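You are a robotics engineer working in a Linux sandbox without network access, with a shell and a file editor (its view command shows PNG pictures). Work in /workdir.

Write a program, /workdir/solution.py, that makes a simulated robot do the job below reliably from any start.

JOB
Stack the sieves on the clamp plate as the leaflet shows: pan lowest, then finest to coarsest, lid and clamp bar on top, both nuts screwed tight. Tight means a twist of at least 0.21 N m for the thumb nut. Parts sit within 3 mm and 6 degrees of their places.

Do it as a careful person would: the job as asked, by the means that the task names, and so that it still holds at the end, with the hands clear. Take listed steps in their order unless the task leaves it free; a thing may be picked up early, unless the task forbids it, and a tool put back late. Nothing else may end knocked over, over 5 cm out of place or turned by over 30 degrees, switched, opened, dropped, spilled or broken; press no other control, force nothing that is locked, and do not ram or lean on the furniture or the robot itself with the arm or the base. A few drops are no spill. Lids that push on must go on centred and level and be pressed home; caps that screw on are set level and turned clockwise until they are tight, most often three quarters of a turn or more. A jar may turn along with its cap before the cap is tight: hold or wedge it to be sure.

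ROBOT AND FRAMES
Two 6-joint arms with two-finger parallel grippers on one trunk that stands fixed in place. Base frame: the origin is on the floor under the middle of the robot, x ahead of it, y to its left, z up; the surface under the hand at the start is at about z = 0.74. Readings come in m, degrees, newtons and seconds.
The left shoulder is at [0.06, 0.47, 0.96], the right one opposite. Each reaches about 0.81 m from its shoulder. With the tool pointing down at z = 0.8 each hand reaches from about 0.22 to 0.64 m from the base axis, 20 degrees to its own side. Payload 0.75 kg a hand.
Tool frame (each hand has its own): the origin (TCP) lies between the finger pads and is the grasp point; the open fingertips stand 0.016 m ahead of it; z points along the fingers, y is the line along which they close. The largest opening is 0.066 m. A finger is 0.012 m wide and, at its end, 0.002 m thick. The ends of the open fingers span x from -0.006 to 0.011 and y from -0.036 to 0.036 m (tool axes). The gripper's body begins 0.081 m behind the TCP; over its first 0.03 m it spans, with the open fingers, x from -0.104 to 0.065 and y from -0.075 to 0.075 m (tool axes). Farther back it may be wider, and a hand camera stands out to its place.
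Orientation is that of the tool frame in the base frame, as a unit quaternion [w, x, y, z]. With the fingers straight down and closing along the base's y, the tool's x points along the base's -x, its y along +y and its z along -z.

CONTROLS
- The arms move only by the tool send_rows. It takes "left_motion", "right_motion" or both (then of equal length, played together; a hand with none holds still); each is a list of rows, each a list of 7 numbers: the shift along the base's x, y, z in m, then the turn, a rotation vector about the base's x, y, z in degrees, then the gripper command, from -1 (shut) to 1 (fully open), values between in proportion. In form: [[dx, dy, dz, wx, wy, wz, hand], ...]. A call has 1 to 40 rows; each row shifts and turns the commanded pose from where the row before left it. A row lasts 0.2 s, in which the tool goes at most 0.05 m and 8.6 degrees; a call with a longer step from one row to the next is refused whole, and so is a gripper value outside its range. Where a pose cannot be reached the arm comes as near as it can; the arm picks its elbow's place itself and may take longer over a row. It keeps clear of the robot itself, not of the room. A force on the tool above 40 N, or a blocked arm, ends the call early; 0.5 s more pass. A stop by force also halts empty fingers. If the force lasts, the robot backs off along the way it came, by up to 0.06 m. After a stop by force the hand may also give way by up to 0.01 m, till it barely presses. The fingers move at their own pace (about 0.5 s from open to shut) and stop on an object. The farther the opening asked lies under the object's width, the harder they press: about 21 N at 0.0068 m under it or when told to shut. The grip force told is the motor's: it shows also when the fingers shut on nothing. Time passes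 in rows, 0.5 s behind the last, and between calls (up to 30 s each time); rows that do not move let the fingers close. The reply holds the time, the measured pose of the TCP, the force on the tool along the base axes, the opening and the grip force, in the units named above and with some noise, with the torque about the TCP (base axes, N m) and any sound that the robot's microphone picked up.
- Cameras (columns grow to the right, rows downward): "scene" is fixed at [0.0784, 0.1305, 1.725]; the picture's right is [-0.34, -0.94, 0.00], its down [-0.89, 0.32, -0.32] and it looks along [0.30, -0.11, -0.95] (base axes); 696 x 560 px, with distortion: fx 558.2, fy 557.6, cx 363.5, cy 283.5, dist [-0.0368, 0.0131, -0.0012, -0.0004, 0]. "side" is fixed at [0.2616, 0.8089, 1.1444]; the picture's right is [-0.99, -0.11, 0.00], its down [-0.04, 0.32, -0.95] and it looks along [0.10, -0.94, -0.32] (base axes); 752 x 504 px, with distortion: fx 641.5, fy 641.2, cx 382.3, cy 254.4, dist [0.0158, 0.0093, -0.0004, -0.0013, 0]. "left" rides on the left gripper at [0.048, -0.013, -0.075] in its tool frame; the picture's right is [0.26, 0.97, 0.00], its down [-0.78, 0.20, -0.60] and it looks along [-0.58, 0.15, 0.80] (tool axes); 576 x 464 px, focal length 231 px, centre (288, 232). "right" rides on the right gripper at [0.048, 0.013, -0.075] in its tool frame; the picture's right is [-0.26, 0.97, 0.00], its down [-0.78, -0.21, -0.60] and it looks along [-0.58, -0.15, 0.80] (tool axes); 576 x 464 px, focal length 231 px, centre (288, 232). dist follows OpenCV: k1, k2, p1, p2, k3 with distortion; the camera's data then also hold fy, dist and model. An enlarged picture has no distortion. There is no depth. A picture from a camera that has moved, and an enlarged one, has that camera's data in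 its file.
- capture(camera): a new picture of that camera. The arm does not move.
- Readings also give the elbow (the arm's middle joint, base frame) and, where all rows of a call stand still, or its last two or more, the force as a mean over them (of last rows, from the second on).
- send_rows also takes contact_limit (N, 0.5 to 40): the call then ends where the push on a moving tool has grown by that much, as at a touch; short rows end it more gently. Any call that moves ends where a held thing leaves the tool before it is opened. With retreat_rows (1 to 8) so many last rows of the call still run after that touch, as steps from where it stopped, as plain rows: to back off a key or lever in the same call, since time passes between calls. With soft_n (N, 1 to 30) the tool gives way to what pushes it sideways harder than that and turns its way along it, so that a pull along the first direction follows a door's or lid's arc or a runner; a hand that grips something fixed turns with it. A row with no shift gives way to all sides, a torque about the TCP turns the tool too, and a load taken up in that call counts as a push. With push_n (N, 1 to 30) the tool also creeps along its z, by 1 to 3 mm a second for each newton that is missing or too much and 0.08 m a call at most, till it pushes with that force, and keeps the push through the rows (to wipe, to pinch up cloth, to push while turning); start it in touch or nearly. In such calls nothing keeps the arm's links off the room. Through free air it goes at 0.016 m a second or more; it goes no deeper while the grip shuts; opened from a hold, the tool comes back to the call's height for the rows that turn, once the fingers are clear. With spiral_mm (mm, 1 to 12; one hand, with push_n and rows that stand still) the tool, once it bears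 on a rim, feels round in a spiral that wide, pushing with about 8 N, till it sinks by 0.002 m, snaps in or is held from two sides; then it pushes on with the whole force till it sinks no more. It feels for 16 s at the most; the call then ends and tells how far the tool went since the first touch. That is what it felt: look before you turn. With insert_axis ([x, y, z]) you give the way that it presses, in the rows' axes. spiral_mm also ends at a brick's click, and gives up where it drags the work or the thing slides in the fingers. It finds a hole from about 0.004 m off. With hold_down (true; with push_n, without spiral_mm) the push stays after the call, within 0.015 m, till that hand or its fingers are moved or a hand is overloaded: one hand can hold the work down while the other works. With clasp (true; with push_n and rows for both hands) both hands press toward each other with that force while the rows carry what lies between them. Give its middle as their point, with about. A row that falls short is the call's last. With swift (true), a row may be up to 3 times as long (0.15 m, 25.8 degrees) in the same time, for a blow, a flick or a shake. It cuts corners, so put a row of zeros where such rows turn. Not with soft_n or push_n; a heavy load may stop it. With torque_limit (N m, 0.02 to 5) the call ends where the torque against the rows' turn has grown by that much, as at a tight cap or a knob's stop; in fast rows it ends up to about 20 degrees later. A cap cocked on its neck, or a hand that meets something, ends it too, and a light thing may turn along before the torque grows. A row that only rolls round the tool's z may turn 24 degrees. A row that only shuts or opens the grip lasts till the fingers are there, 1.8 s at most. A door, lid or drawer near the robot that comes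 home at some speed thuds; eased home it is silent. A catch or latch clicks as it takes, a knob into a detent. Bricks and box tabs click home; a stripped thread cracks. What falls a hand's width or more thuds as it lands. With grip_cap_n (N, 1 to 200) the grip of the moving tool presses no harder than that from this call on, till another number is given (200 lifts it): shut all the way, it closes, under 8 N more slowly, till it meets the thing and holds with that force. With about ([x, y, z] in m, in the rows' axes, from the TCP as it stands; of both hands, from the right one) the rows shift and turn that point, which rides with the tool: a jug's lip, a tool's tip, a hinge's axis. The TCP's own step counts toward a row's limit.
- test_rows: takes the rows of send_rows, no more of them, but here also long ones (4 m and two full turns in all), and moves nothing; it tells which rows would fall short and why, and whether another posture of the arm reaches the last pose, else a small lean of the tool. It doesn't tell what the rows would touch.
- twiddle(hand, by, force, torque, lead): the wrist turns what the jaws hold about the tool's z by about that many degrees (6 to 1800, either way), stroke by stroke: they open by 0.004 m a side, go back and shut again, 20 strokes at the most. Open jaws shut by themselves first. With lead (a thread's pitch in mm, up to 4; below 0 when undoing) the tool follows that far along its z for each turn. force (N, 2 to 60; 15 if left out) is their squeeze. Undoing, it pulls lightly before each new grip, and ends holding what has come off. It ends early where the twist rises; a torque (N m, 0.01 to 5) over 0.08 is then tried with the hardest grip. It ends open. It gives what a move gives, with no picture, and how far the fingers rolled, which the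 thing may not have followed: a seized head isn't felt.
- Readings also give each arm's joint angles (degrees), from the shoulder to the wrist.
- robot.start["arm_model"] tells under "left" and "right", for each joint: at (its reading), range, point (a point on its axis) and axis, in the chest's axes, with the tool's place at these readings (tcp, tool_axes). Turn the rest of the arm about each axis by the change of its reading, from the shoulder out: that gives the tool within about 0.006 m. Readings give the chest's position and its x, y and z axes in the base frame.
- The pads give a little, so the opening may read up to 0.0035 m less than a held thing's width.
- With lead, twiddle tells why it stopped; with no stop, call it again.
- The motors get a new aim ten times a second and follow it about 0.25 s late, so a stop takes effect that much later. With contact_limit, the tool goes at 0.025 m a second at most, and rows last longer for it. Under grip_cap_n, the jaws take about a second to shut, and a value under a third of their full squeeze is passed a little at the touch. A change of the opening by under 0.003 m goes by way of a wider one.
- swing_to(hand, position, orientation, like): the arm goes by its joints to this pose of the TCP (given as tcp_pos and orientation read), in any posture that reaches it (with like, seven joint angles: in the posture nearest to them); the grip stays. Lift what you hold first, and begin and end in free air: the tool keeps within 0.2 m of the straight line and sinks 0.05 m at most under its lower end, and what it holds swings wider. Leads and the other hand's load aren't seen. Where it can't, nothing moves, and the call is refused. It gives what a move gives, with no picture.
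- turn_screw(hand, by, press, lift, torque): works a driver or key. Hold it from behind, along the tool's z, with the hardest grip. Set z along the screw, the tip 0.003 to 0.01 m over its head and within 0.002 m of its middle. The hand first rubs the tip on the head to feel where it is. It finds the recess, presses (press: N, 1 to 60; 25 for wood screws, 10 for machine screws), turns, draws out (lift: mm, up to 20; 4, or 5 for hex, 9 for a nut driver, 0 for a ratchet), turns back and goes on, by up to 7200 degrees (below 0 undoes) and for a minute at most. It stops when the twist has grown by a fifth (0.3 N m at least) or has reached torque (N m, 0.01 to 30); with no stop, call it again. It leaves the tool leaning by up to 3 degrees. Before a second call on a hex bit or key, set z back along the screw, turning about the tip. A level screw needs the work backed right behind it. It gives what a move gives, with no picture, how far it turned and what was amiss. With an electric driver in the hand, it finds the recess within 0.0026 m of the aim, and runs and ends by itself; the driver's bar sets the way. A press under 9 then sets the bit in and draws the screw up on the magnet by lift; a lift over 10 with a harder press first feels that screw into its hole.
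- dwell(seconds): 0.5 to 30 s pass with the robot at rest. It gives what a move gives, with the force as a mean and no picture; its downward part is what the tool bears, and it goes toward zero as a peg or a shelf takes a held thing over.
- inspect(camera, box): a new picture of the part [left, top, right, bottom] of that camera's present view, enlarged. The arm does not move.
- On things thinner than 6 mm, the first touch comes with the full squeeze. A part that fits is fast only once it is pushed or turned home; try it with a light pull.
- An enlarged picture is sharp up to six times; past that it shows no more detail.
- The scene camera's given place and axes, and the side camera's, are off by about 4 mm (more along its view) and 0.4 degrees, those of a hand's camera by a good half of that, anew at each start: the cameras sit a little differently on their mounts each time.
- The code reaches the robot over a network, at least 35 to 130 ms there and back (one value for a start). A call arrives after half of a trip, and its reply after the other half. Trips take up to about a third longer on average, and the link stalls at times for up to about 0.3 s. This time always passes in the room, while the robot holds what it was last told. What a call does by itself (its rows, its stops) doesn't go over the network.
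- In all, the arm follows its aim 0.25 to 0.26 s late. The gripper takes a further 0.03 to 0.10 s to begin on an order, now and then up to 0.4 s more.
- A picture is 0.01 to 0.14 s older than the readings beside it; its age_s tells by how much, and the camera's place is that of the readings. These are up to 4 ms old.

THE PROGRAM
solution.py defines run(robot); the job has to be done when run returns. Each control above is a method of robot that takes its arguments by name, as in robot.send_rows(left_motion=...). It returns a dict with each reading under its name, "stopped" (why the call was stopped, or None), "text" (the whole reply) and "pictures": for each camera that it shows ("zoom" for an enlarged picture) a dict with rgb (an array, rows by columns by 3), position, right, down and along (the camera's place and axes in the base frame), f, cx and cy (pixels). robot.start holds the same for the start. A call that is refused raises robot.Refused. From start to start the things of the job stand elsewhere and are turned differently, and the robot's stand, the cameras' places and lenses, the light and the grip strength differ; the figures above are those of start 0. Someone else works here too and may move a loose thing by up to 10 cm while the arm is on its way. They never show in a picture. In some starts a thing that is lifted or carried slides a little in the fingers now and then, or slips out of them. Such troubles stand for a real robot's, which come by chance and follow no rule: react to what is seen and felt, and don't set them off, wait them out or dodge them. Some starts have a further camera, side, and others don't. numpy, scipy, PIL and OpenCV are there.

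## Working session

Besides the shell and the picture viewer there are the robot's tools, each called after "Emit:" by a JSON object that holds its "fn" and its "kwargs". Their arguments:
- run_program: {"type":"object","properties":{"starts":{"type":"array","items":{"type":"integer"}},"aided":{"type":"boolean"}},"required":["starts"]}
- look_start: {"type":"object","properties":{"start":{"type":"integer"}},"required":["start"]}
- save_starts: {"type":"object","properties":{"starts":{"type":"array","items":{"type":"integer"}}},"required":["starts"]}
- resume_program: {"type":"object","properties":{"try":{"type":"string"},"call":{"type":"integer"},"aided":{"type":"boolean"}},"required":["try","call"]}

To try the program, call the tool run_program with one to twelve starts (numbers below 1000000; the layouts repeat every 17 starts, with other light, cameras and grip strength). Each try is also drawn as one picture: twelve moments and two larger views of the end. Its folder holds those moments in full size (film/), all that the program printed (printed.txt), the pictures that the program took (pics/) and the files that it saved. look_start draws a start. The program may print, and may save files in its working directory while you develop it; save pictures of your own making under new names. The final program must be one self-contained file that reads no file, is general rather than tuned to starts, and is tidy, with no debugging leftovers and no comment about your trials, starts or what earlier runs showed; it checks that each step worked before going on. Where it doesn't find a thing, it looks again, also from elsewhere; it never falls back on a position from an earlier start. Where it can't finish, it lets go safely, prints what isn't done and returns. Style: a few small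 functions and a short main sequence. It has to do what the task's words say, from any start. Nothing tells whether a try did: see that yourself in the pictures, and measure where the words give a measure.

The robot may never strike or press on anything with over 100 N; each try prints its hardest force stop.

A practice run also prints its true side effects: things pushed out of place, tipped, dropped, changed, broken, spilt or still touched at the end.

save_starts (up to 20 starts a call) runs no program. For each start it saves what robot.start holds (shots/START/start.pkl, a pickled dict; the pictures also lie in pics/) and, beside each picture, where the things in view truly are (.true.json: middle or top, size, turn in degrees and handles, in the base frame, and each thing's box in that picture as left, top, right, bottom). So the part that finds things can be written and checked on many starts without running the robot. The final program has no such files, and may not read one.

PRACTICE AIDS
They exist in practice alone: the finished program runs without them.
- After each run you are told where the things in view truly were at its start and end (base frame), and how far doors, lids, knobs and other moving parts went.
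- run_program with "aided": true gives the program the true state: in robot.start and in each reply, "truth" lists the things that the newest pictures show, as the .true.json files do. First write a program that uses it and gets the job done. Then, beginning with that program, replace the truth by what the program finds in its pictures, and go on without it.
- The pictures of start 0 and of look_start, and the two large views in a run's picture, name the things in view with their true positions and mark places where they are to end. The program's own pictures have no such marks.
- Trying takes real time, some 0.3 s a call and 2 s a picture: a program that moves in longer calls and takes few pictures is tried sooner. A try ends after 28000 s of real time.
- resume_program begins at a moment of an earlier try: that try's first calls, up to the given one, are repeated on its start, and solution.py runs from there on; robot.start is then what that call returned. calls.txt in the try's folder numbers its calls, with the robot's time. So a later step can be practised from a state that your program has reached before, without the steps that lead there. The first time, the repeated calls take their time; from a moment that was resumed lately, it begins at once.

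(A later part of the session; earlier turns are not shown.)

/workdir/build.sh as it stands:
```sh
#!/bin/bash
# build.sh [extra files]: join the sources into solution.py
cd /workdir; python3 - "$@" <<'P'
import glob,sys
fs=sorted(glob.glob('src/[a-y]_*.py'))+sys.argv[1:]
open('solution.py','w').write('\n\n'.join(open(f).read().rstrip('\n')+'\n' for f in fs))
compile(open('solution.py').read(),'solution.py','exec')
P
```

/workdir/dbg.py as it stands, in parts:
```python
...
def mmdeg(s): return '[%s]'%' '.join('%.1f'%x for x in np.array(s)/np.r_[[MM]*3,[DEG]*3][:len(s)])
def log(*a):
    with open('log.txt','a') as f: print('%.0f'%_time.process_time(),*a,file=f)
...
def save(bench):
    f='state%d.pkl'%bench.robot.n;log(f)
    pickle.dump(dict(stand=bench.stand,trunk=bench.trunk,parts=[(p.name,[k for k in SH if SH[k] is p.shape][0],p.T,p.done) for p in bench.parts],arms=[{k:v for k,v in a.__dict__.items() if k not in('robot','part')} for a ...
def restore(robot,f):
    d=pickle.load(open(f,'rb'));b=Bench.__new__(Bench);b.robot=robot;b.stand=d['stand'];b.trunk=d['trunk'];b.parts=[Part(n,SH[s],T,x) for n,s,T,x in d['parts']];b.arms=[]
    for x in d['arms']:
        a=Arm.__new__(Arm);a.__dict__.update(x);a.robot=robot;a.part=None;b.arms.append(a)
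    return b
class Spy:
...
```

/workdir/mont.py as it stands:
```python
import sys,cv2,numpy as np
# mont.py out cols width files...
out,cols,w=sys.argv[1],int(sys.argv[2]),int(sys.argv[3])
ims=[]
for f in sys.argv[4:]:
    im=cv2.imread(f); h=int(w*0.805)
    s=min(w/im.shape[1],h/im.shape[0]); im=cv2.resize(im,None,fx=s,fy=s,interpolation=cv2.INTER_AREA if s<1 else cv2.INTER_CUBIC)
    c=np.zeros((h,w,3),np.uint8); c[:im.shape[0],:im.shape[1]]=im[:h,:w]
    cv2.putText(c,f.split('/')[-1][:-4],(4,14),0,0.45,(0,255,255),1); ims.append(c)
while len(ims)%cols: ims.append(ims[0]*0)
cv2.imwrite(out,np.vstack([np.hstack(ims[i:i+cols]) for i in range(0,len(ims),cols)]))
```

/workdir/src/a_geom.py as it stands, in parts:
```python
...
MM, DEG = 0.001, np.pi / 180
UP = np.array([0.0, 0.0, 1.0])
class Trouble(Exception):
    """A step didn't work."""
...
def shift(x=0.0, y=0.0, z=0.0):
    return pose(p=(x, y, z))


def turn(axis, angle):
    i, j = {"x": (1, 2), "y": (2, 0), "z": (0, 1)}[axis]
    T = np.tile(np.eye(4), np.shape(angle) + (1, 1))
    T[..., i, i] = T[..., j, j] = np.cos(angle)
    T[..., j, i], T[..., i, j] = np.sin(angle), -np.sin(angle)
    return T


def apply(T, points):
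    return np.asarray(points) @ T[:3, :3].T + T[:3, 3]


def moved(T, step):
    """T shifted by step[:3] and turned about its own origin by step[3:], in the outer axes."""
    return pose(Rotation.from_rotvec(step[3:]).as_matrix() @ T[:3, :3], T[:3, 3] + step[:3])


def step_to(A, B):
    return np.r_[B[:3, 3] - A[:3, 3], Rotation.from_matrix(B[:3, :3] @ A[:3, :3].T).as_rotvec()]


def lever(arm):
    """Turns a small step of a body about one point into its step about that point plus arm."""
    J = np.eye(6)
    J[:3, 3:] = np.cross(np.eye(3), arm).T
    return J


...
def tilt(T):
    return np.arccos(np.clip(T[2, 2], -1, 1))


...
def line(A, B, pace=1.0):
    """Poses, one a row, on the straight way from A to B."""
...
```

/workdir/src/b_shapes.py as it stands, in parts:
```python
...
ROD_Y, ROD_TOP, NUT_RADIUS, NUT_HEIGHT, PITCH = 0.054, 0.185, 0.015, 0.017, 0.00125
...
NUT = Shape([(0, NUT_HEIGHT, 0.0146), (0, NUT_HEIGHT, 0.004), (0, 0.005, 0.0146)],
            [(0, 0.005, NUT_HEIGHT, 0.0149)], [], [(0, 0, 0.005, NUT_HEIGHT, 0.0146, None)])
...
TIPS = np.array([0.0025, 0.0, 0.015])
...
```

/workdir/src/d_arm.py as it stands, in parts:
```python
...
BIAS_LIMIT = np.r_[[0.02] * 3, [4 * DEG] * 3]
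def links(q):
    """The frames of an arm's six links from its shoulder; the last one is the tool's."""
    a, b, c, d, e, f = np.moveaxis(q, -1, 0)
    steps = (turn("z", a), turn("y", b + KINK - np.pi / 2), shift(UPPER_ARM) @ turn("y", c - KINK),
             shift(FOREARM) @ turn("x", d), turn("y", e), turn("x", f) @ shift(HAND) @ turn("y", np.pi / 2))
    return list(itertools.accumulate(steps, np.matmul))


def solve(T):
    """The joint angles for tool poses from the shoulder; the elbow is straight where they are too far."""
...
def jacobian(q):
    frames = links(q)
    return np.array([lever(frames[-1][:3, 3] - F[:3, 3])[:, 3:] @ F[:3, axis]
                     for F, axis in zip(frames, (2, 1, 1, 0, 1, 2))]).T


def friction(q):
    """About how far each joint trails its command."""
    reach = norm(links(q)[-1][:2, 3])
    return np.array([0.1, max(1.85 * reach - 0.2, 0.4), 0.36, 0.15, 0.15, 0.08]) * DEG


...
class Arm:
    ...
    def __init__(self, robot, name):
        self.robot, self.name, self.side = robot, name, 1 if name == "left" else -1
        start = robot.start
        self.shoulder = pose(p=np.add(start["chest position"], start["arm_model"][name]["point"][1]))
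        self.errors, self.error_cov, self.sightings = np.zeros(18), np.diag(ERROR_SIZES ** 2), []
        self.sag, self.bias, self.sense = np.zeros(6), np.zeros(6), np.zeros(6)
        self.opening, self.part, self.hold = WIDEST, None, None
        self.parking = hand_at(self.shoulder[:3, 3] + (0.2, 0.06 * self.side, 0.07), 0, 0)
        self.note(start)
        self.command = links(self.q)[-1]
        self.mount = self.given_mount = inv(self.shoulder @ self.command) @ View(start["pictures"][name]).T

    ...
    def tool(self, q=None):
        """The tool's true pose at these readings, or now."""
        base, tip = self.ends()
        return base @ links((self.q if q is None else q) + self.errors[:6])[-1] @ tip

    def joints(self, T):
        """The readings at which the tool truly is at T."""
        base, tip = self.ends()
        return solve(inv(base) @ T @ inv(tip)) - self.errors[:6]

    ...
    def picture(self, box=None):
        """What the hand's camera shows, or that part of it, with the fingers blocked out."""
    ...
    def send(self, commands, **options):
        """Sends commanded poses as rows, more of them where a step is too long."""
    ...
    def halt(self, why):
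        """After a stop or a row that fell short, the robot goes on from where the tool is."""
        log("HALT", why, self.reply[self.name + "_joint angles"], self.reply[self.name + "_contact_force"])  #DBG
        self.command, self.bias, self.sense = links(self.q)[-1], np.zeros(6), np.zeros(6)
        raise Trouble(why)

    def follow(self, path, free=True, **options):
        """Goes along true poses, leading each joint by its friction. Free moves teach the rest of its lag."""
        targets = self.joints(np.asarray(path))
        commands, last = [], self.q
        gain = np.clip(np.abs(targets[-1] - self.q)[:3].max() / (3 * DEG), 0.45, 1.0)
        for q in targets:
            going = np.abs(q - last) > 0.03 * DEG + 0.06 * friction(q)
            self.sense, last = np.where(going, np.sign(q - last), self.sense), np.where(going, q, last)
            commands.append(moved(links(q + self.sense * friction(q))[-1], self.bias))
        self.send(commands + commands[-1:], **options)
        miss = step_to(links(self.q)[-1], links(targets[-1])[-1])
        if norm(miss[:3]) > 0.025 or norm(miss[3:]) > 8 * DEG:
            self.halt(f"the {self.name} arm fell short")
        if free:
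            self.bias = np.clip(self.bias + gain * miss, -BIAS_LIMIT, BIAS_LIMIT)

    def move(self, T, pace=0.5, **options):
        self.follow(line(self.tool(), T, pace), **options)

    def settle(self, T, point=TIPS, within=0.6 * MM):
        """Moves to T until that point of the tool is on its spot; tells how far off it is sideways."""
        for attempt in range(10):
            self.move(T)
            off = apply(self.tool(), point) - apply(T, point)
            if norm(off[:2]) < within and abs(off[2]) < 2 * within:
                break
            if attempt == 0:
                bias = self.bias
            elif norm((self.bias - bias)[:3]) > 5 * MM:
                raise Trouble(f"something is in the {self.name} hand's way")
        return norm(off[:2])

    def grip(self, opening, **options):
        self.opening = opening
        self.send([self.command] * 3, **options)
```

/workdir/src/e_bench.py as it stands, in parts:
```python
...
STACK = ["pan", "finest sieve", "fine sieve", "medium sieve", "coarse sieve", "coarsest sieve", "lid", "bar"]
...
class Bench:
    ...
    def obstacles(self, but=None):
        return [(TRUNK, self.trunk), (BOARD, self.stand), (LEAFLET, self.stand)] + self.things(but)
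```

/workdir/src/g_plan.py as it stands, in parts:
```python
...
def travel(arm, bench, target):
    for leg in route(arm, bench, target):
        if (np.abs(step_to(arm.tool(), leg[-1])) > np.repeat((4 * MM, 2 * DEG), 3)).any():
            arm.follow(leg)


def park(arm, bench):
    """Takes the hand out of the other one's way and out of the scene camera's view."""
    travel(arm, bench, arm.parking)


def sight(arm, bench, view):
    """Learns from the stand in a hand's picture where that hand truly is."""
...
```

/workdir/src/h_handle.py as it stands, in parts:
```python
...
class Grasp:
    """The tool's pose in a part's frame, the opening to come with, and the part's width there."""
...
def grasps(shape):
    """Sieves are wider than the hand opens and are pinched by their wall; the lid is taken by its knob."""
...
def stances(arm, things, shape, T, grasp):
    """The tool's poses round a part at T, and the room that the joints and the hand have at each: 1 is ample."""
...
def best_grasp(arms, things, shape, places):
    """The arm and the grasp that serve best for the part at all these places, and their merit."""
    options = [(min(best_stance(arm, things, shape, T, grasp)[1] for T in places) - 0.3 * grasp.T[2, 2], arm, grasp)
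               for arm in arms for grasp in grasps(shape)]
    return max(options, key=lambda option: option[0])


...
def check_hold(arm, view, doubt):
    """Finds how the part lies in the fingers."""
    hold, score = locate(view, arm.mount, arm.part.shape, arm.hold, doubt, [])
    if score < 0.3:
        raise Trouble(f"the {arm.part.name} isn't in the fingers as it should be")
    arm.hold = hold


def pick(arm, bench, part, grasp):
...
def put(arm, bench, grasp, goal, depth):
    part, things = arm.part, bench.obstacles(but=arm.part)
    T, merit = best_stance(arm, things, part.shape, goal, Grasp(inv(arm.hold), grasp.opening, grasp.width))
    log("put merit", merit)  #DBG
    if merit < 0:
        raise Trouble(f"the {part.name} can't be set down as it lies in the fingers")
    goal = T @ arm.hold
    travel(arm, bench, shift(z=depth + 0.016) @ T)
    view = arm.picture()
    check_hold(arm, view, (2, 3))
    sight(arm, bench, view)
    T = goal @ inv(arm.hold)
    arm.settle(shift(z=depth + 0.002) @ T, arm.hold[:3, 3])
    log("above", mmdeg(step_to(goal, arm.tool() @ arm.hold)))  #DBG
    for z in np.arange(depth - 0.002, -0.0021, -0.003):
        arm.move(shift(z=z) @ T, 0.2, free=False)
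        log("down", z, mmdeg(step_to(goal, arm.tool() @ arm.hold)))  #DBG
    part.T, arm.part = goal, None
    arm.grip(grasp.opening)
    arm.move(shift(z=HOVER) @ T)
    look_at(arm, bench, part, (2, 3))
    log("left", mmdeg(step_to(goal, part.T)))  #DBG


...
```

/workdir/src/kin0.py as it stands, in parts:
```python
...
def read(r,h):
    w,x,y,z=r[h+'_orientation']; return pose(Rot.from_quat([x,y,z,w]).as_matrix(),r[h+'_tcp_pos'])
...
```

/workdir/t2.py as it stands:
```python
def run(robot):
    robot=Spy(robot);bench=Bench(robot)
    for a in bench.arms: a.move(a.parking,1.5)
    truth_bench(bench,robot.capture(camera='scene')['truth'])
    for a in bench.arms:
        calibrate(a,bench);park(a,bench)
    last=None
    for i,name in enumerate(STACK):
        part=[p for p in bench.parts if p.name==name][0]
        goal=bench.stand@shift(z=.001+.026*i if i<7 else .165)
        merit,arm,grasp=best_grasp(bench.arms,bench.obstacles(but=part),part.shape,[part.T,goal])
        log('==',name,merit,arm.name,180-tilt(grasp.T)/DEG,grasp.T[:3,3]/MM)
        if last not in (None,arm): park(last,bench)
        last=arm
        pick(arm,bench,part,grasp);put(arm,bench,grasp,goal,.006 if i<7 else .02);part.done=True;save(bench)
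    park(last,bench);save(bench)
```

View /workdir/v/servo.png

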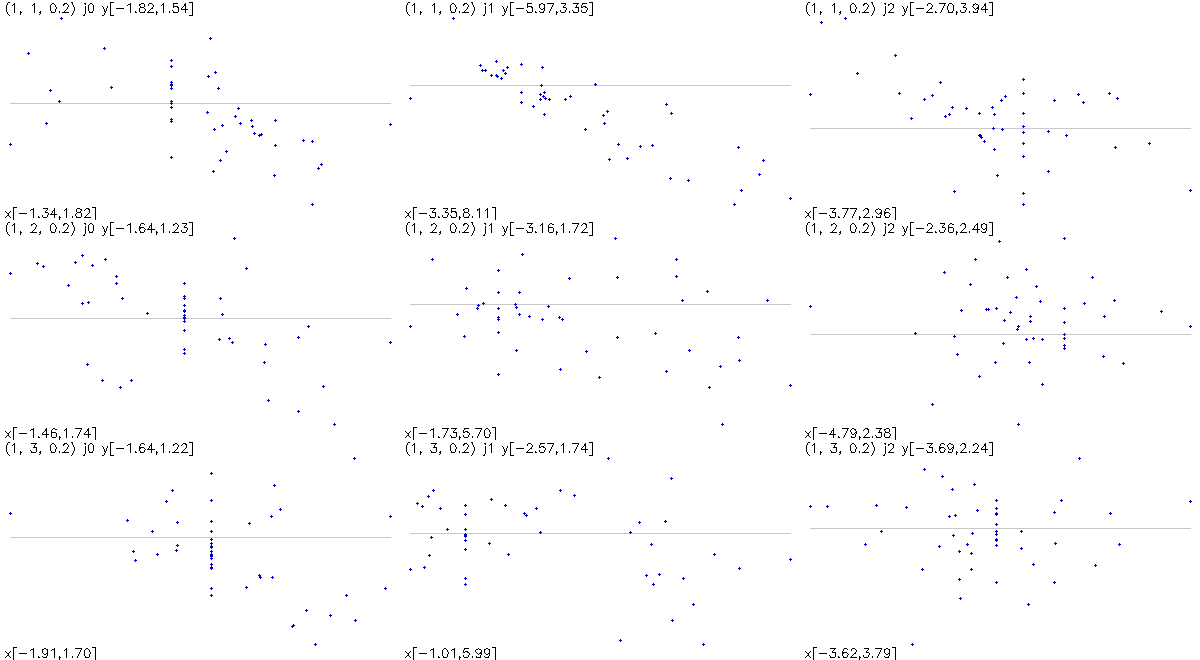

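```bash
cd /workdir && python3 - <<'E'
s=open('src/d_arm.py').read()
s=s[:s.index("    def follow(")]+'''    def follow(self, path, free=True, **options):
        """Goes along true poses. A joint is led by its friction while it moves, and then left to stick.

        Moves through free air teach the rest of the arm's lag.
        """
        targets, start = self.joints(np.asarray(path)), self.q
        aims, last, sense = [], start, np.zeros(6)
        for q in targets:
            going = np.abs(q - last) > 0.035 * DEG
            sense, last = np.where(going, np.sign(q - last), sense), np.where(going, q, last)
            aims.append(q + sense * friction(q))
        self.send([moved(T, self.bias) for T in links(np.array(aims + [aims[-1], targets[-1]]))[-1]], **options)
        miss = step_to(links(self.q)[-1], links(targets[-1])[-1])
        if norm(miss[:3]) > 0.025 or norm(miss[3:]) > 8 * DEG:
            self.halt(f"the {self.name} arm fell short")
        if free:
            gain = np.clip(np.abs(targets[-1] - start).max() / (8 * DEG), 0.25, 1)
            self.bias = np.clip(self.bias + gain * miss, -BIAS_LIMIT, BIAS_LIMIT)

    def move(self, T, pace=0.5, **options):
        self.follow(line(self.tool(), T, pace), **options)

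    def nudge(self, point, spot, **options):
        """Brings a point of the tool to a spot close by, without the wrist."""
        T = self.tool()
        J = lever(T[:3, :3] @ point) @ jacobian(self.q)
        self.follow([self.tool(self.q + np.r_[np.linalg.solve(J[:3, :3], spot - apply(T, point)), 0, 0, 0])], **options)

    def settle(self, T, point=TIPS, within=0.6 * MM):
        """Moves to T, and on until that point of the tool is on its spot."""
        self.move(T)
        bias = self.bias
        for _ in range(10):
            off = apply(self.tool(), point) - apply(T, point)
            if norm(off[:2]) < within and abs(off[2]) < 1.5 * within:
                break
            if norm((self.bias - bias)[:3]) > 4 * MM:
                raise Trouble(f"something is in the {self.name} hand's way")
            self.nudge(point, apply(T, point))

    def grip(self, opening, **options):
        self.opening = opening
        self.send([self.command] * 2, **options)
'''
s=s.replace("self.sag, self.bias, self.sense = np.zeros(6), np.zeros(6), np.zeros(6)","self.sag, self.bias = np.zeros(6), np.zeros(6)")
s=s.replace("self.command, self.bias, self.sense = links(self.q)[-1], np.zeros(6), np.zeros(6)","self.command, self.bias = links(self.q)[-1], np.zeros(6)")
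s=s.replace("[0.1, max","[0.15, max")
open('src/d_arm.py','w').write(s)
s=open('src/h_handle.py').read()
s=s.replace("arm.settle(shift(z=depth + 0.002) @ T","arm.settle(shift(z=depth + 0.003) @ T")
s=s.replace("np.arange(depth - 0.002, -0.0021, -0.003)","np.arange(depth - 0.001, -0.0021, -0.003)")
s=s.replace("arm.move(shift(z=z) @ T, 0.2, free=False)","arm.nudge(arm.hold[:3, 3], goal[:3, 3] + z * UP, free=False)")
open('src/h_handle.py','w').write(s)
E
./build.sh dbg.py t2.py
```

```text
(no output)
```

Emit:
{"fn": "run_program", "kwargs": {"starts": [0], "aided": true}}

```text
start 0: the program crashed; ended at 346 s after 188 calls; force stops 0; side effects: sieve coarse is still touched; picture: runs/021_start0/film.png
truly, at the start (base frame, m): sieve pan middle [0.299, 0.137, 0.764], turned 143.0 degrees; finest sieve middle [0.464, -0.305, 0.766], turned 178.0 degrees; fine sieve middle [0.372, -0.185, 0.766], turned -90.0 degrees; medium sieve middle [0.389, 0.273, 0.765], turned -144.0 degrees; coarse sieve middle [0.558, -0.238, 0.766], turned -85.0 degrees; coarsest sieve middle [0.489, 0.137, 0.766], turned -165.0 degrees; sieve lid middle [0.525, 0.257, 0.764], turned -17.0 degrees; clamp bar middle [0.362, -0.045, 0.763], turned -90.0 degrees; thumb nut middle [0.28, -0.287, 0.748], turned -66.0 degrees; thumb nut middle [0.269, -0.231, 0.748], turned 54.0 degrees; sieve clamp plate middle [0.487, -0.045, 0.851], turned -90.0 degrees; sieve kit board middle [0.457, -0.045, 0.749], turned -90.0 degrees
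truly, at the end (base frame, m): sieve pan middle [0.486, -0.045, 0.785], turned 48.0 degrees; finest sieve middle [0.486, -0.045, 0.811], turned 10.0 degrees; fine sieve middle [0.486, -0.045, 0.837], turned 140.0 degrees; medium sieve middle [0.486, -0.045, 0.863], turned 91.0 degrees; coarse sieve middle [0.487, -0.046, 0.894], turned -67.0 degrees; coarsest sieve middle [0.489, 0.137, 0.766], turned -165.0 degrees; sieve lid middle [0.525, 0.257, 0.764], turned -17.0 degrees; clamp bar middle [0.362, -0.045, 0.763], turned -90.0 degrees; thumb nut middle [0.28, -0.287, 0.748], turned -66.0 degrees; thumb nut middle [0.269, -0.231, 0.748], turned 54.0 degrees; sieve clamp plate middle [0.487, -0.045, 0.851], turned -90.0 degrees; sieve kit board middle [0.457, -0.045, 0.749], turned -90.0 degrees; sieve leaflet middle [0.735, 0.001, 0.873], turned -95.0 degrees
Traceback (most recent call last):
  File "solution.py", line 876, in run
    pick(arm,bench,part,grasp);put(arm,bench,grasp,goal,.006 if i<7 else .02);part.done=True;save(bench)
                               ~~~^^^^^^^^^^^^^^^^^^^^^^^^^^^^^^^^^^^^^^^^^^^
  File "solution.py", line 803, in put
    arm.settle(shift(z=depth + 0.003) @ T, arm.hold[:3, 3])
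    ~~~~~~~~~~^^^^^^^^^^^^^^^^^^^^^^^^^^^^^^^^^^^^^^^^^^^^^
  File "solution.py", line 563, in settle
    raise Trouble(f"something is in the {self.name} hand's way")
<run_path>.Trouble: something is in the right hand's way
```

```bash
cd /workdir && sed -n '/== bar/,$p' runs/021_start0/log.txt ; grep TEXT runs/021_start0/log.txt; grep -E "above|down" runs/021_start0/log.txt | cut -d' ' -f2-6 | tr '\n' ';'
```

```text
above [0.0 -0.1 9.0 0.1;down 0.005 [0.9 0.2 5.9;down 0.002 [1.1 -0.4 2.9;down -0.001 [1.3 0.1 0.5;above [-1.7 -0.9 5.8 -0.2;down 0.005 [0.0 0.9 8.1;down 0.002 [-0.0 0.2 4.3;down -0.001 [1.3 -0.1 2.0;above [0.3 -0.5 8.0 0.1;down 0.005 [-0.2 -0.7 5.5;down 0.002 [-0.5 -0.6 4.1;down -0.001 [-0.5 -0.9 0.2;above [-0.6 -0.1 10.6 0.4;down 0.005 [-0.6 -0.1 6.4;down 0.002 [-0.2 0.5 2.0;down -0.001 [-0.4 0.1 1.7;
```

```bash
cd /workdir && ls runs/021_start0/state*; python3 - <<'E'
s=open('src/d_arm.py').read()
s=s.replace('''        if norm(miss[:3]) > 0.025''','''        trace(self, start, targets[-1])  #DBG
        if norm(miss[:3]) > 0.025''')
open('src/d_arm.py','w').write(s)
open('dbg.py','a').write('''def trace(a,q0,qt):
    f=lambda x:' '.join('%.2f'%v for v in x)
    with open('trace.txt','a') as o: print(a.name[0],f(qt/DEG),'|',f((qt-q0)/DEG),'|',f((a.q-qt)/DEG),'|',f(step_to(links(qt)[-1],links(a.q)[-1])[:3]/MM),'|',f(a.bias/np.repeat((MM,DEG),3)),file=o)
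''')
E
cat > t3.py <<'E'
def run(robot):
    robot=Spy(robot);bench=restore(robot,STATE)
    last=bench.arms[0]
    for i,name in enumerate(STACK):
        part=[p for p in bench.parts if p.name==name][0]
        if part.done: continue
        goal=bench.stand@shift(z=.001+.026*i if i<7 else .165)
        merit,arm,grasp=best_grasp(bench.arms,bench.obstacles(but=part),part.shape,[part.T,goal])
        log('==',name,merit,arm.name,180-tilt(grasp.T)/DEG,grasp.T[:3,3]/MM)
        if last not in (None,arm): park(last,bench)
        last=arm
        pick(arm,bench,part,grasp);put(arm,bench,grasp,goal,.006 if i<7 else .02);part.done=True;save(bench)
    park(last,bench);save(bench)
E
cat > st.sh <<'E'
#!/bin/bash
# st.sh statefile test.py : build with an embedded state
python3 -c "
import sys
open('/workdir/st.py','w').write('STATE=%r\n'%open('$1','rb').read())"
/workdir/build.sh dbg.py st.py $2
E
chmod +x st.sh; sed -i "s/d=pickle.load(open(f,'rb'));b=/d=pickle.loads(f);b=/" dbg.py; ./st.sh $(ls -t runs/021_start0/state* | head -1) t3.py;  ls -t runs/021_start0/state* | head -1
```

```text
runs/021_start0/state104.pkl
runs/021_start0/state133.pkl
runs/021_start0/state166.pkl
runs/021_start0/state72.pkl
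runs/021_start0/state166.pkl
```

Emit:
{"fn": "resume_program", "kwargs": {"try": "021_start0", "call": 166, "aided": true}}

```text
start 0: the program ran to its end; ended at 521 s after 140 calls; force stops 0; side effects: none; picture: runs/022_start0/film.png
truly, at the start (base frame, m): sieve pan middle [0.299, 0.137, 0.764], turned 143.0 degrees; finest sieve middle [0.464, -0.305, 0.766], turned 178.0 degrees; fine sieve middle [0.372, -0.185, 0.766], turned -90.0 degrees; medium sieve middle [0.389, 0.273, 0.765], turned -144.0 degrees; coarse sieve middle [0.558, -0.238, 0.766], turned -85.0 degrees; coarsest sieve middle [0.489, 0.137, 0.766], turned -165.0 degrees; sieve lid middle [0.525, 0.257, 0.764], turned -17.0 degrees; clamp bar middle [0.362, -0.045, 0.763], turned -90.0 degrees; thumb nut middle [0.28, -0.287, 0.748], turned -66.0 degrees; thumb nut middle [0.269, -0.231, 0.748], turned 54.0 degrees; sieve clamp plate middle [0.487, -0.045, 0.851], turned -90.0 degrees; sieve kit board middle [0.457, -0.045, 0.749], turned -90.0 degrees
truly, at the end (base frame, m): sieve pan middle [0.487, -0.045, 0.785], turned 48.0 degrees; finest sieve middle [0.486, -0.045, 0.811], turned 10.0 degrees; fine sieve middle [0.486, -0.045, 0.837], turned 140.0 degrees; medium sieve middle [0.486, -0.044, 0.863], turned 91.0 degrees; coarse sieve middle [0.486, -0.044, 0.889], turned -67.0 degrees; coarsest sieve middle [0.486, -0.044, 0.915], turned 154.0 degrees; sieve lid middle [0.487, -0.044, 0.939], turned -77.0 degrees; clamp bar middle [0.487, -0.045, 0.938], turned -90.0 degrees; thumb nut middle [0.28, -0.287, 0.748], turned -66.0 degrees; thumb nut middle [0.269, -0.231, 0.748], turned 54.0 degrees
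```

```bash
cd /workdir; head -22 runs/022_start0/trace.txt;  sed -n '/== bar/,$p' runs/022_start0/log.txt
```

```text
l -56.87 33.87 68.89 10.16 44.94 -29.09 | -0.36 -16.70 26.71 1.64 -9.76 -2.82 | -0.11 0.02 -0.41 0.23 0.01 0.04 | 0.38 -1.75 2.70 | 2.35 -3.65 12.83 -0.66 -1.15 0.50
l 19.08 -29.65 121.42 -2.04 84.72 17.60 | 76.07 -63.54 52.94 -12.43 39.77 46.64 | 1.47 0.43 -2.81 -1.82 2.49 0.49 | 2.32 -0.03 13.46 | 1.96 -1.90 10.13 -0.49 -0.74 0.69
l 19.08 -29.65 121.42 -2.04 84.72 17.60 | -1.47 -0.43 2.81 1.82 -2.49 -0.49 | 0.14 -0.43 0.09 -0.22 0.00 0.38 | -0.78 -0.53 1.16 | -0.35 -1.87 -3.34 1.23 -0.21 -0.17
r 30.10 36.91 78.27 -4.25 51.24 -0.76 | 43.44 64.72 -41.29 0.08 -38.30 13.53 | -0.01 0.46 0.67 0.28 0.28 -0.56 | -5.26 -2.33 -8.29 | -0.50 -0.14 -1.98 -0.63 0.39 0.26
r 30.10 36.91 78.27 -4.25 51.24 -0.76 | 0.01 -0.46 -0.67 -0.28 -0.28 0.56 | -0.05 0.40 -0.10 0.02 -0.03 -0.03 | 0.04 -0.43 -3.29 | 4.76 2.20 6.30 -0.01 -0.91 -0.13
r 29.77 39.86 80.13 -3.21 45.60 -1.62 | -0.25 2.68 1.69 0.95 -5.43 -0.70 | -0.12 -0.06 0.12 0.14 -0.21 -0.03 | 0.50 -0.58 0.14 | 4.75 2.31 7.12 0.02 -0.97 -0.13
r 29.78 42.64 80.53 -3.17 42.42 -1.67 | 0.13 2.84 0.28 -0.10 -2.97 -0.02 | -0.10 -0.38 0.58 -0.04 -0.24 0.17 | -0.95 -1.71 0.82 | 4.41 2.70 7.03 -0.10 -0.92 -0.03
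r 29.79 42.57 80.70 -3.20 42.18 -1.50 | 0.11 0.31 -0.41 0.00 -0.00 -0.00 | 0.12 0.05 0.04 -0.20 0.16 0.35 | -1.11 0.09 -0.79 | 4.76 3.34 6.72 -0.12 -0.91 0.06
r 29.84 42.62 80.59 -3.40 42.35 -1.15 | -0.07 -0.00 -0.15 0.00 -0.00 -0.00 | 0.09 -0.03 0.17 0.07 -0.34 -0.24 | -0.36 1.00 -0.32 | 5.04 3.31 6.92 -0.07 -0.95 0.09
r 29.83 42.52 80.83 -3.34 42.01 -1.39 | -0.10 -0.07 0.07 0.00 -0.00 -0.00 | 0.08 0.06 -0.08 0.01 0.12 0.20 | -0.47 0.65 -0.27 | 5.13 3.06 7.00 -0.09 -0.91 0.02
r 29.82 42.56 80.74 -3.33 42.13 -1.19 | -0.09 -0.03 -0.01 0.00 -0.00 -0.00 | 0.13 0.02 -0.01 -0.23 -0.06 0.20 | -0.21 0.77 -0.08 | 5.25 2.90 7.07 -0.09 -0.94 0.05
r 29.81 39.93 80.01 -3.22 45.66 -1.57 | -0.06 -2.63 -0.74 0.09 3.63 -0.08 | -0.05 0.43 -0.18 0.06 -0.14 -0.02 | 0.52 -0.03 -2.97 | 5.30 2.71 7.09 -0.07 -0.91 0.03
r 37.18 20.19 104.84 -5.97 40.79 7.63 | 7.48 -20.07 24.84 -3.02 -4.71 9.48 | 0.05 -0.04 -0.32 -0.37 0.44 0.35 | 0.88 -0.01 1.71 | 5.06 2.72 8.44 -0.07 -0.96 0.05
r 59.43 29.18 74.96 -7.85 62.67 9.72 | 22.19 9.03 -29.56 -1.51 21.43 1.74 | -0.04 0.58 -0.73 0.03 0.37 -0.28 | 1.16 1.36 -1.42 | 4.18 2.73 6.73 0.16 -0.85 0.16
r 49.75 45.41 46.17 -4.97 74.82 -1.23 | -9.65 15.66 -28.07 2.85 11.79 -10.67 | -0.48 0.54 -1.32 0.32 0.83 -0.26 | 3.94 -1.61 1.49 | 3.02 1.37 8.14 0.40 -0.94 -0.02
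r 49.95 45.48 48.64 -5.55 72.26 -0.91 | 0.68 -0.08 3.10 -0.98 -3.05 0.69 | 0.28 0.23 0.63 -0.23 -0.69 0.07 | -1.84 1.36 -5.54 | -0.92 2.98 6.66 0.28 -1.18 0.29
r 50.02 45.10 49.42 -5.78 71.57 -0.84 | -0.21 -0.61 0.15 -0.00 -0.00 0.00 | 0.19 0.27 1.05 0.03 -1.03 0.02 | -2.19 0.88 -8.35 | -0.21 2.45 8.81 0.38 -1.16 0.17
r 50.01 44.53 50.54 -5.75 70.55 -0.82 | -0.21 -0.84 0.07 -0.00 -0.00 0.00 | 0.20 0.39 0.30 0.02 -0.44 0.00 | -1.66 1.43 -5.56 | 0.34 2.23 10.89 0.43 -1.22 0.10
r 50.00 44.31 50.99 -5.73 70.11 -0.82 | -0.20 -0.61 0.15 -0.00 0.00 0.00 | 0.20 -0.11 0.32 -0.28 -0.26 0.27 | -1.07 0.65 -0.40 | 0.76 1.88 12.28 0.48 -1.26 0.04
r 50.10 44.21 51.22 -6.02 69.85 -0.54 | -0.10 0.02 -0.09 -0.00 -0.00 0.00 | 0.05 -0.07 -0.44 0.15 0.24 -0.17 | -0.18 1.36 3.11 | 1.02 1.71 12.38 0.50 -1.21 0.04
r 50.06 44.33 50.98 -5.87 70.10 -0.72 | -0.10 0.18 0.19 -0.00 0.00 0.00 | 0.02 -0.11 0.16 -0.18 0.04 0.14 | -0.11 -0.74 0.21 | 1.07 1.37 11.61 0.43 -1.19 -0.00
r 50.12 44.36 50.93 -6.05 70.13 -0.58 | 0.04 0.14 -0.20 -0.00 -0.00 0.00 | -0.02 0.07 -0.22 0.00 0.21 0.00 | 0.18 -0.10 0.40 | 1.10 1.56 11.55 0.47 -1.17 0.02
8 == bar 1.7284382407323018 right 25.0 [-0.   -3.23 17.65]
9 d016 locate 0.83 [-0.3 0.2 -0.2 -0.3 -0.0 -0.1]
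9 at grasp [-0.3 -0.7 -0.6 -0.0 -0.4 0.4]
9 shut [-0.2 -0.7 -0.6 -0.0 -0.4 0.4] 0.0354 21.1
9 lifted 0.0354
10 d017 locate 0.75 [-0.9 -0.0 0.7 0.1 -0.7 -0.3]
10 put merit 1.4267095676306034
11 d018 locate 0.83 [-0.0 0.1 -0.0 0.2 0.1 -0.1]
11 d019 sight 0.81 [-0.3 -0.3 0.1 -0.0 0.0 0.0] sag [-0.0 0.1 -0.0 -0.0 -0.0 0.0]
11 above [-0.2 -0.1 22.2 -0.2 0.3 0.5]
11 down 0.019 [0.3 0.1 20.7 -0.1 0.1 0.8]
11 down 0.016 [-1.0 -0.4 15.7 -0.3 0.4 0.6]
11 down 0.013000000000000001 [-0.6 -0.2 15.1 -0.3 0.3 0.8]
11 down 0.010000000000000002 [-0.0 1.0 9.7 -0.4 0.6 0.7]
11 down 0.007000000000000003 [-0.4 -0.2 6.2 -0.6 0.6 0.9]
11 down 0.0040000000000000036 [-0.2 0.3 4.2 -0.5 0.5 0.8]
11 down 0.0010000000000000044 [0.1 1.0 3.9 -0.2 0.5 0.7]
11 down -0.001999999999999995 [0.2 1.0 3.9 0.3 0.4 0.5]
11 d020 locate 0.88 [-1.0 -0.5 0.3 0.0 -0.2 0.3]
11 left [-1.0 -0.5 0.3 0.0 -0.2 0.3]
11 state138.pkl
12 state140.pkl
```

```bash
cd /workdir && tail -1 runs/022_start0/calls.txt; python3 - <<'E'
s=open('src/d_arm.py').read()
s=s.replace("        self.send([moved(T, self.bias) for T in links(np.array(aims + [aims[-1], targets[-1]]))[-1]], **options)",
"""        far = np.abs(targets[-1] - start).max()
        aims += aims[-1:] * (3 if far > 8 * DEG else 1) + [targets[-1]]
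        self.send([moved(T, self.bias) for T in links(np.array(aims))[-1]], **options)""")
s=s.replace("gain = np.clip(np.abs(targets[-1] - start).max() / (8 * DEG), 0.25, 1)","gain = np.clip(max(far / (8 * DEG), norm(miss[:3]) / 0.008), 0.25, 0.9)")
s=s.replace("> 4 * MM:","> 9 * MM:")
open('src/d_arm.py','w').write(s)
E
cat > t4.py <<'E'
def rep(arm,tag,goal):
    r=arm.reply;n=arm.name
    log(tag,mmdeg(step_to(goal,arm.tool()@arm.hold)),'w',arm.width,'F',r[n+'_contact_force'],'M',r[n+'_moment'])
def peek(bench):
    r=bench.robot.inspect(camera='side',box=[245,150,330,215])
    log('   truth',[(t['name'][-5:],t['centre'],t['yaw'],t['tilt']) for t in r['truth'] if ('nut' in t['name'] or 'bar' in t['name'])])
def run(robot):
    robot=Spy(robot);bench=restore(robot,STATE);arm=bench.arms[1]
    part=[p for p in bench.parts if p.name=='nut'][0]
    grasp=list(grasps(NUT))[4]
    goal=bench.stand@shift(y=-ROD_Y,z=ROD_TOP)
    pick(arm,bench,part,grasp)
    things=bench.obstacles(but=part)
    P,room=stances(arm,things,NUT,goal,Grasp(inv(arm.hold),.04,.03))
    ok=np.where(room>.5)[0];log(ok)
    i=[i for i in ok if (i+1)%72 not in ok][0];T=P[i];goal=T@arm.hold
    travel(arm,bench,shift(z=.014)@T)
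    view=arm.picture();check_hold(arm,view,(2,3));sight(arm,bench,view)
    T=goal@inv(arm.hold);p=arm.hold[:3,3]
    arm.settle(shift(z=.003)@T,p);rep(arm,'above',goal);peek(bench)
    for z in (1,-1,-3,-5):
        arm.nudge(p,goal[:3,3]+z*MM*UP,free=False);rep(arm,z,goal);peek(bench)
    z=(arm.tool()@arm.hold)[2,3]-goal[2,3]
    for a in range(0,120,30):
        arm.follow(shift(z=z-.002)@goal@turn('z',-np.linspace(a,a+30,7)[1:]*DEG)@inv(arm.hold),free=False);rep(arm,a+30,goal@turn('z',-(a+30)*DEG));peek(bench)
    arm.picture()
    arm.grip(.04);rep(arm,'open',goal);peek(bench);arm.goal=goal;save(bench)
E
./st.sh runs/022_start0/state140.pkl t4.py
```

```text
306 521.4 s send_rows
```

Emit:
{"fn": "resume_program", "kwargs": {"try": "022_start0", "call": 306, "aided": true}}

```text
start 0: the program ran to its end; ended at 573 s after 42 calls; force stops 0; side effects: none; picture: runs/023_start0/film.png
truly, at the start (base frame, m): sieve pan middle [0.299, 0.137, 0.764], turned 143.0 degrees; finest sieve middle [0.464, -0.305, 0.766], turned 178.0 degrees; fine sieve middle [0.372, -0.185, 0.766], turned -90.0 degrees; medium sieve middle [0.389, 0.273, 0.765], turned -144.0 degrees; coarse sieve middle [0.558, -0.238, 0.766], turned -85.0 degrees; coarsest sieve middle [0.489, 0.137, 0.766], turned -165.0 degrees; sieve lid middle [0.525, 0.257, 0.764], turned -17.0 degrees; clamp bar middle [0.362, -0.045, 0.763], turned -90.0 degrees; thumb nut middle [0.28, -0.287, 0.748], turned -66.0 degrees; thumb nut middle [0.269, -0.231, 0.748], turned 54.0 degrees; sieve clamp plate middle [0.487, -0.045, 0.851], turned -90.0 degrees; sieve kit board middle [0.457, -0.045, 0.749], turned -90.0 degrees
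truly, at the end (base frame, m): sieve pan middle [0.487, -0.045, 0.785], turned 48.0 degrees; finest sieve middle [0.486, -0.045, 0.811], turned 10.0 degrees; fine sieve middle [0.486, -0.045, 0.837], turned 140.0 degrees; medium sieve middle [0.486, -0.045, 0.863], turned 91.0 degrees; coarse sieve middle [0.486, -0.044, 0.889], turned -67.0 degrees; coarsest sieve middle [0.486, -0.044, 0.915], turned 154.0 degrees; sieve lid middle [0.487, -0.044, 0.939], turned -77.0 degrees; clamp bar middle [0.487, -0.045, 0.938], turned -90.0 degrees; thumb nut middle [0.487, -0.099, 0.957], turned 170.0 degrees; thumb nut middle [0.269, -0.231, 0.748], turned 54.0 degrees; sieve clamp plate middle [0.487, -0.045, 0.851], turned -90.0 degrees; sieve kit board middle [0.457, -0.045, 0.749], turned -90.0 degrees; sieve leaflet middle [0.735, 0.001, 0.873], turned -95.0 degrees
```

```bash
cd /workdir; cat runs/023_start0/log.txt; cd runs/023_start0; python3 ../../mont.py ../../v/m.png 4 400 d00*.jpg $(ls pics/*zoom.png | sed -n '1p;3p;5p;10p')
```

```text
1 d001 locate 0.91 [-0.4 -0.8 0.8 -0.3 -0.3 0.0]
1 at grasp [-0.1 0.2 -0.6 -0.1 0.1 -0.1]
1 shut [-0.1 0.2 -0.6 -0.1 0.1 0.0] 0.0282 20.7
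1 lifted 0.0282
1 d002 locate 0.87 [-2.4 -0.2 1.6 0.2 -0.6 -0.1]
1 [43 44 45 46 47 48 49 50 51 52 53 54 55 56 57 58 59 60 61 62 63 64 65 66 67 68 69 70 71]
2 d003 locate 0.85 [0.6 -0.1 -0.8 0.1 0.6 -0.1]
2 d004 sight 0.70 [0.6 0.6 -0.1 0.0 0.0 0.0] sag [-0.1 -0.3 0.2 -0.0 -0.0 -0.0]
2 above [0.3 0.7 5.1 0.5 -0.6 -1.0] w 0.0282 F [9.3, 4.6, 2.3] M [-0.15, -0.07, 0.03]
2    truth [('p bar', [0.487, -0.045, 0.938], -90.0, 0), ('b nut', [0.488, -0.1, 0.966], -72.0, 1), ('b nut', [0.269, -0.231, 0.748], 54.0, 0)]
2 1 [-0.7 -1.3 0.4 0.2 0.1 -1.2] w 0.0282 F [-8.7, -5.4, -4.7] M [0.17, -0.08, -0.08]
2    truth [('p bar', [0.487, -0.045, 0.938], -90.0, 0), ('b nut', [0.487, -0.102, 0.962], -72.0, 1), ('b nut', [0.269, -0.231, 0.748], 54.0, 0)]
2 -1 [-0.6 -1.0 0.8 0.2 0.2 -1.3] w 0.0282 F [-2.3, -1.7, -1.7] M [-0.05, -0.07, 0.0]
2    truth [('p bar', [0.487, -0.045, 0.938], -90.0, 0), ('b nut', [0.487, -0.101, 0.962], -72.0, 1), ('b nut', [0.269, -0.231, 0.748], 54.0, 0)]
2 -3 [-0.9 -0.2 0.7 0.2 0.2 -1.3] w 0.0282 F [-7.3, -4.4, -2.8] M [0.13, -0.2, -0.12]
2    truth [('p bar', [0.487, -0.045, 0.938], -90.0, 0), ('b nut', [0.486, -0.1, 0.962], -72.0, 1), ('b nut', [0.269, -0.231, 0.748], 54.0, 0)]
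2 -5 [-0.9 -0.1 -0.4 0.3 0.1 -1.2] w 0.0282 F [-11.4, -6.6, -3.4] M [0.16, -0.27, -0.11]
2    truth [('p bar', [0.487, -0.045, 0.938], -90.0, 0), ('b nut', [0.486, -0.101, 0.961], -72.0, 1), ('b nut', [0.269, -0.231, 0.748], 54.0, 0)]
2 30 [0.3 0.9 -3.4 0.6 -0.3 -0.3] w 0.0282 F [6.9, 4.2, -3.9] M [0.15, 0.06, -0.01]
2    truth [('p bar', [0.487, -0.045, 0.938], -90.0, 0), ('b nut', [0.487, -0.099, 0.958], -101.0, 0), ('b nut', [0.269, -0.231, 0.748], 54.0, 0)]
2 60 [1.1 0.1 -3.3 0.5 -0.8 -0.2] w 0.028 F [4.9, 4.0, -4.3] M [0.24, -0.08, 0.0]
2    truth [('p bar', [0.487, -0.045, 0.938], -90.0, 0), ('b nut', [0.487, -0.099, 0.958], -131.0, 0), ('b nut', [0.269, -0.231, 0.748], 54.0, 0)]
2 90 [0.9 -0.6 -3.4 0.2 -1.5 -0.4] w 0.028 F [6.5, 5.6, -3.4] M [-0.06, 0.17, -0.07]
2    truth [('p bar', [0.487, -0.045, 0.938], -90.0, 0), ('b nut', [0.487, -0.099, 0.957], -161.0, 0), ('b nut', [0.269, -0.231, 0.748], 54.0, 0)]
2 120 [0.6 -1.1 -3.7 -0.5 -1.6 -0.3] w 0.028 F [6.1, 6.3, -0.2] M [-0.1, 0.13, -0.05]
2    truth [('p bar', [0.487, -0.045, 0.938], -90.0, 0), ('b nut', [0.487, -0.099, 0.957], 170.0, 0), ('b nut', [0.269, -0.231, 0.748], 54.0, 0)]
2 open [0.9 -0.5 -4.1 1.7 -1.6 -120.2] w 0.0402 F [9.2, 10.9, 1.4] M [-0.09, 0.23, -0.18]
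2    truth [('p bar', [0.487, -0.045, 0.938], -90.0, 0), ('b nut', [0.487, -0.099, 0.957], 170.0, 0), ('b nut', [0.269, -0.231, 0.748], 54.0, 0)]
2 state42.pkl
```

View /workdir/v/m.png

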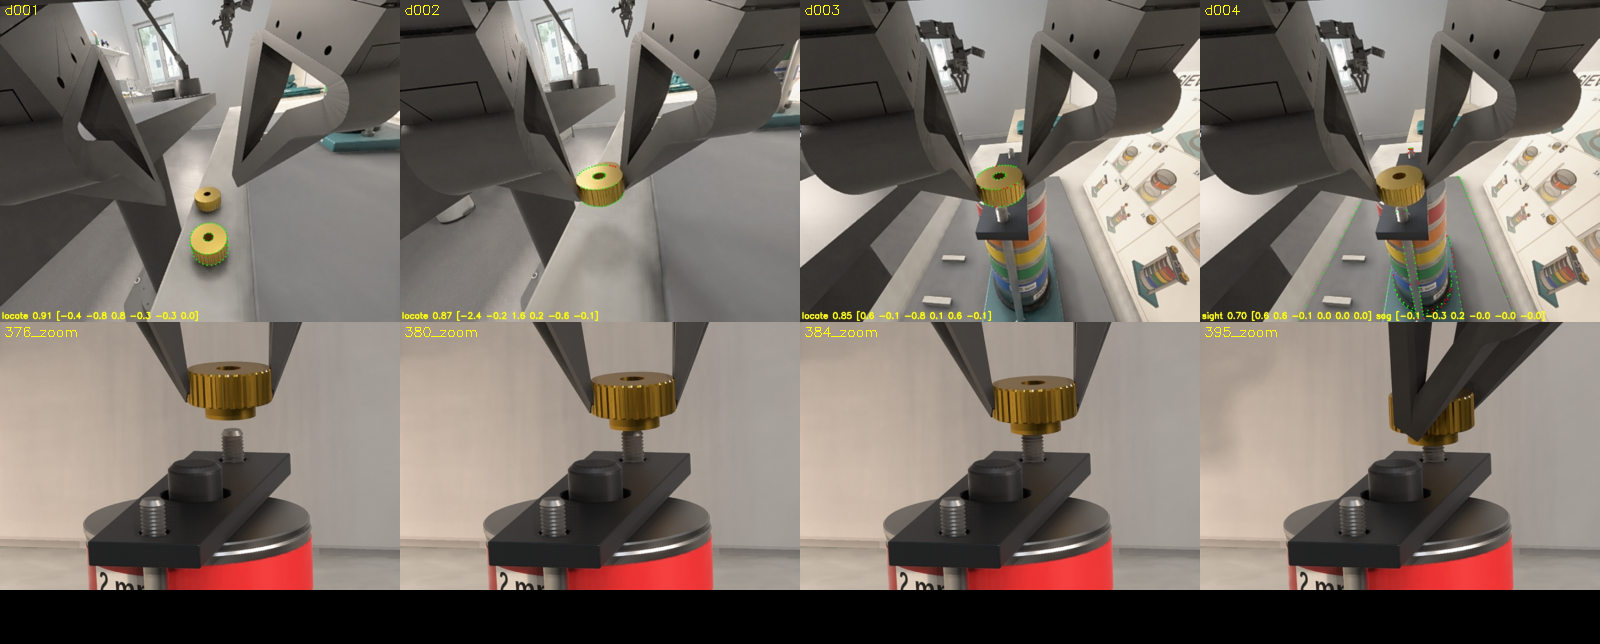

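```bash
cd /workdir; tail -1 runs/023_start0/calls.txt; cat > t5.py <<'E'
def rep(arm,tag,T):
    r=arm.reply;n=arm.name
    log(tag,mmdeg(step_to(T,arm.tool())),'w',arm.width,r[n+'_finger_force'],'F',r[n+'_contact_force'],'M',r[n+'_moment'])
def peek(bench):
    r=bench.robot.inspect(camera='side',box=[245,150,330,215])
    log('   truth',[(t['centre'],t['yaw'],t['tilt']) for t in r['truth'] if ('nut' in t['name'] or 'bar' in t['name']) and t['centre'][2]>.9])
def run(robot):
    robot=Spy(robot);bench=restore(robot,STATE);arm=bench.arms[1]
    G=list(grasps(NUT))[4].T;z=-.004;goal=arm.goal
    for k in range(20):
        P=lambda a,z:shift(z=z)@goal@turn('z',-a*DEG)@G
        arm.follow(P(np.linspace(120,0,16)[1:],z));arm.settle(P(0,z),within=1.2*MM)
        if k<8: v=arm.picture();pickle.dump((v.rgb,v.f,v.centre,v.blocked,arm.tool()@arm.mount),open('nut%d.pkl'%k,'wb'))
        arm.grip(0);z=max(z-PITCH/3,-.011)
        try:
            arm.follow(P(np.linspace(0,120,19)[1:],z),free=False,torque_limit=.25);rep(arm,k,P(120,z))
        except Trouble as e:
            rep(arm,k,P(120,z))
        arm.grip(.04);peek(bench);arm.z=z;save(bench)
        if abs(step_to(P(120,z),arm.tool())[5])>8*DEG: break
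E
./st.sh runs/023_start0/state42.pkl t5.py
```

```text
348 573.1 s inspect
```

Emit:
{"fn": "resume_program", "kwargs": {"try": "023_start0", "call": 348, "aided": true}}

```text
start 0: the program ran to its end; ended at 850 s after 139 calls; force stops 0; side effects: none; picture: runs/024_start0/film.png
truly, at the start (base frame, m): sieve pan middle [0.299, 0.137, 0.764], turned 143.0 degrees; finest sieve middle [0.464, -0.305, 0.766], turned 178.0 degrees; fine sieve middle [0.372, -0.185, 0.766], turned -90.0 degrees; medium sieve middle [0.389, 0.273, 0.765], turned -144.0 degrees; coarse sieve middle [0.558, -0.238, 0.766], turned -85.0 degrees; coarsest sieve middle [0.489, 0.137, 0.766], turned -165.0 degrees; sieve lid middle [0.525, 0.257, 0.764], turned -17.0 degrees; clamp bar middle [0.362, -0.045, 0.763], turned -90.0 degrees; thumb nut middle [0.28, -0.287, 0.748], turned -66.0 degrees; thumb nut middle [0.269, -0.231, 0.748], turned 54.0 degrees; sieve clamp plate middle [0.487, -0.045, 0.851], turned -90.0 degrees; sieve kit board middle [0.457, -0.045, 0.749], turned -90.0 degrees
truly, at the end (base frame, m): sieve pan middle [0.487, -0.045, 0.785], turned 48.0 degrees; finest sieve middle [0.487, -0.045, 0.811], turned 10.0 degrees; fine sieve middle [0.487, -0.045, 0.837], turned 140.0 degrees; medium sieve middle [0.487, -0.044, 0.863], turned 91.0 degrees; coarse sieve middle [0.488, -0.044, 0.889], turned -67.0 degrees; coarsest sieve middle [0.488, -0.044, 0.915], turned 154.0 degrees; sieve lid middle [0.489, -0.043, 0.939], turned -77.0 degrees; clamp bar middle [0.488, -0.045, 0.944], turned -89.0 degrees; thumb nut middle [0.487, -0.099, 0.949], turned -59.0 degrees; thumb nut middle [0.269, -0.231, 0.748], turned 54.0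 degrees; sieve clamp plate middle [0.487, -0.045, 0.851], turned -90.0 degrees; sieve kit board middle [0.457, -0.045, 0.749], turned -90.0 degrees; sieve leaflet middle [0.735, 0.001, 0.873], turned -95.0 degrees
```

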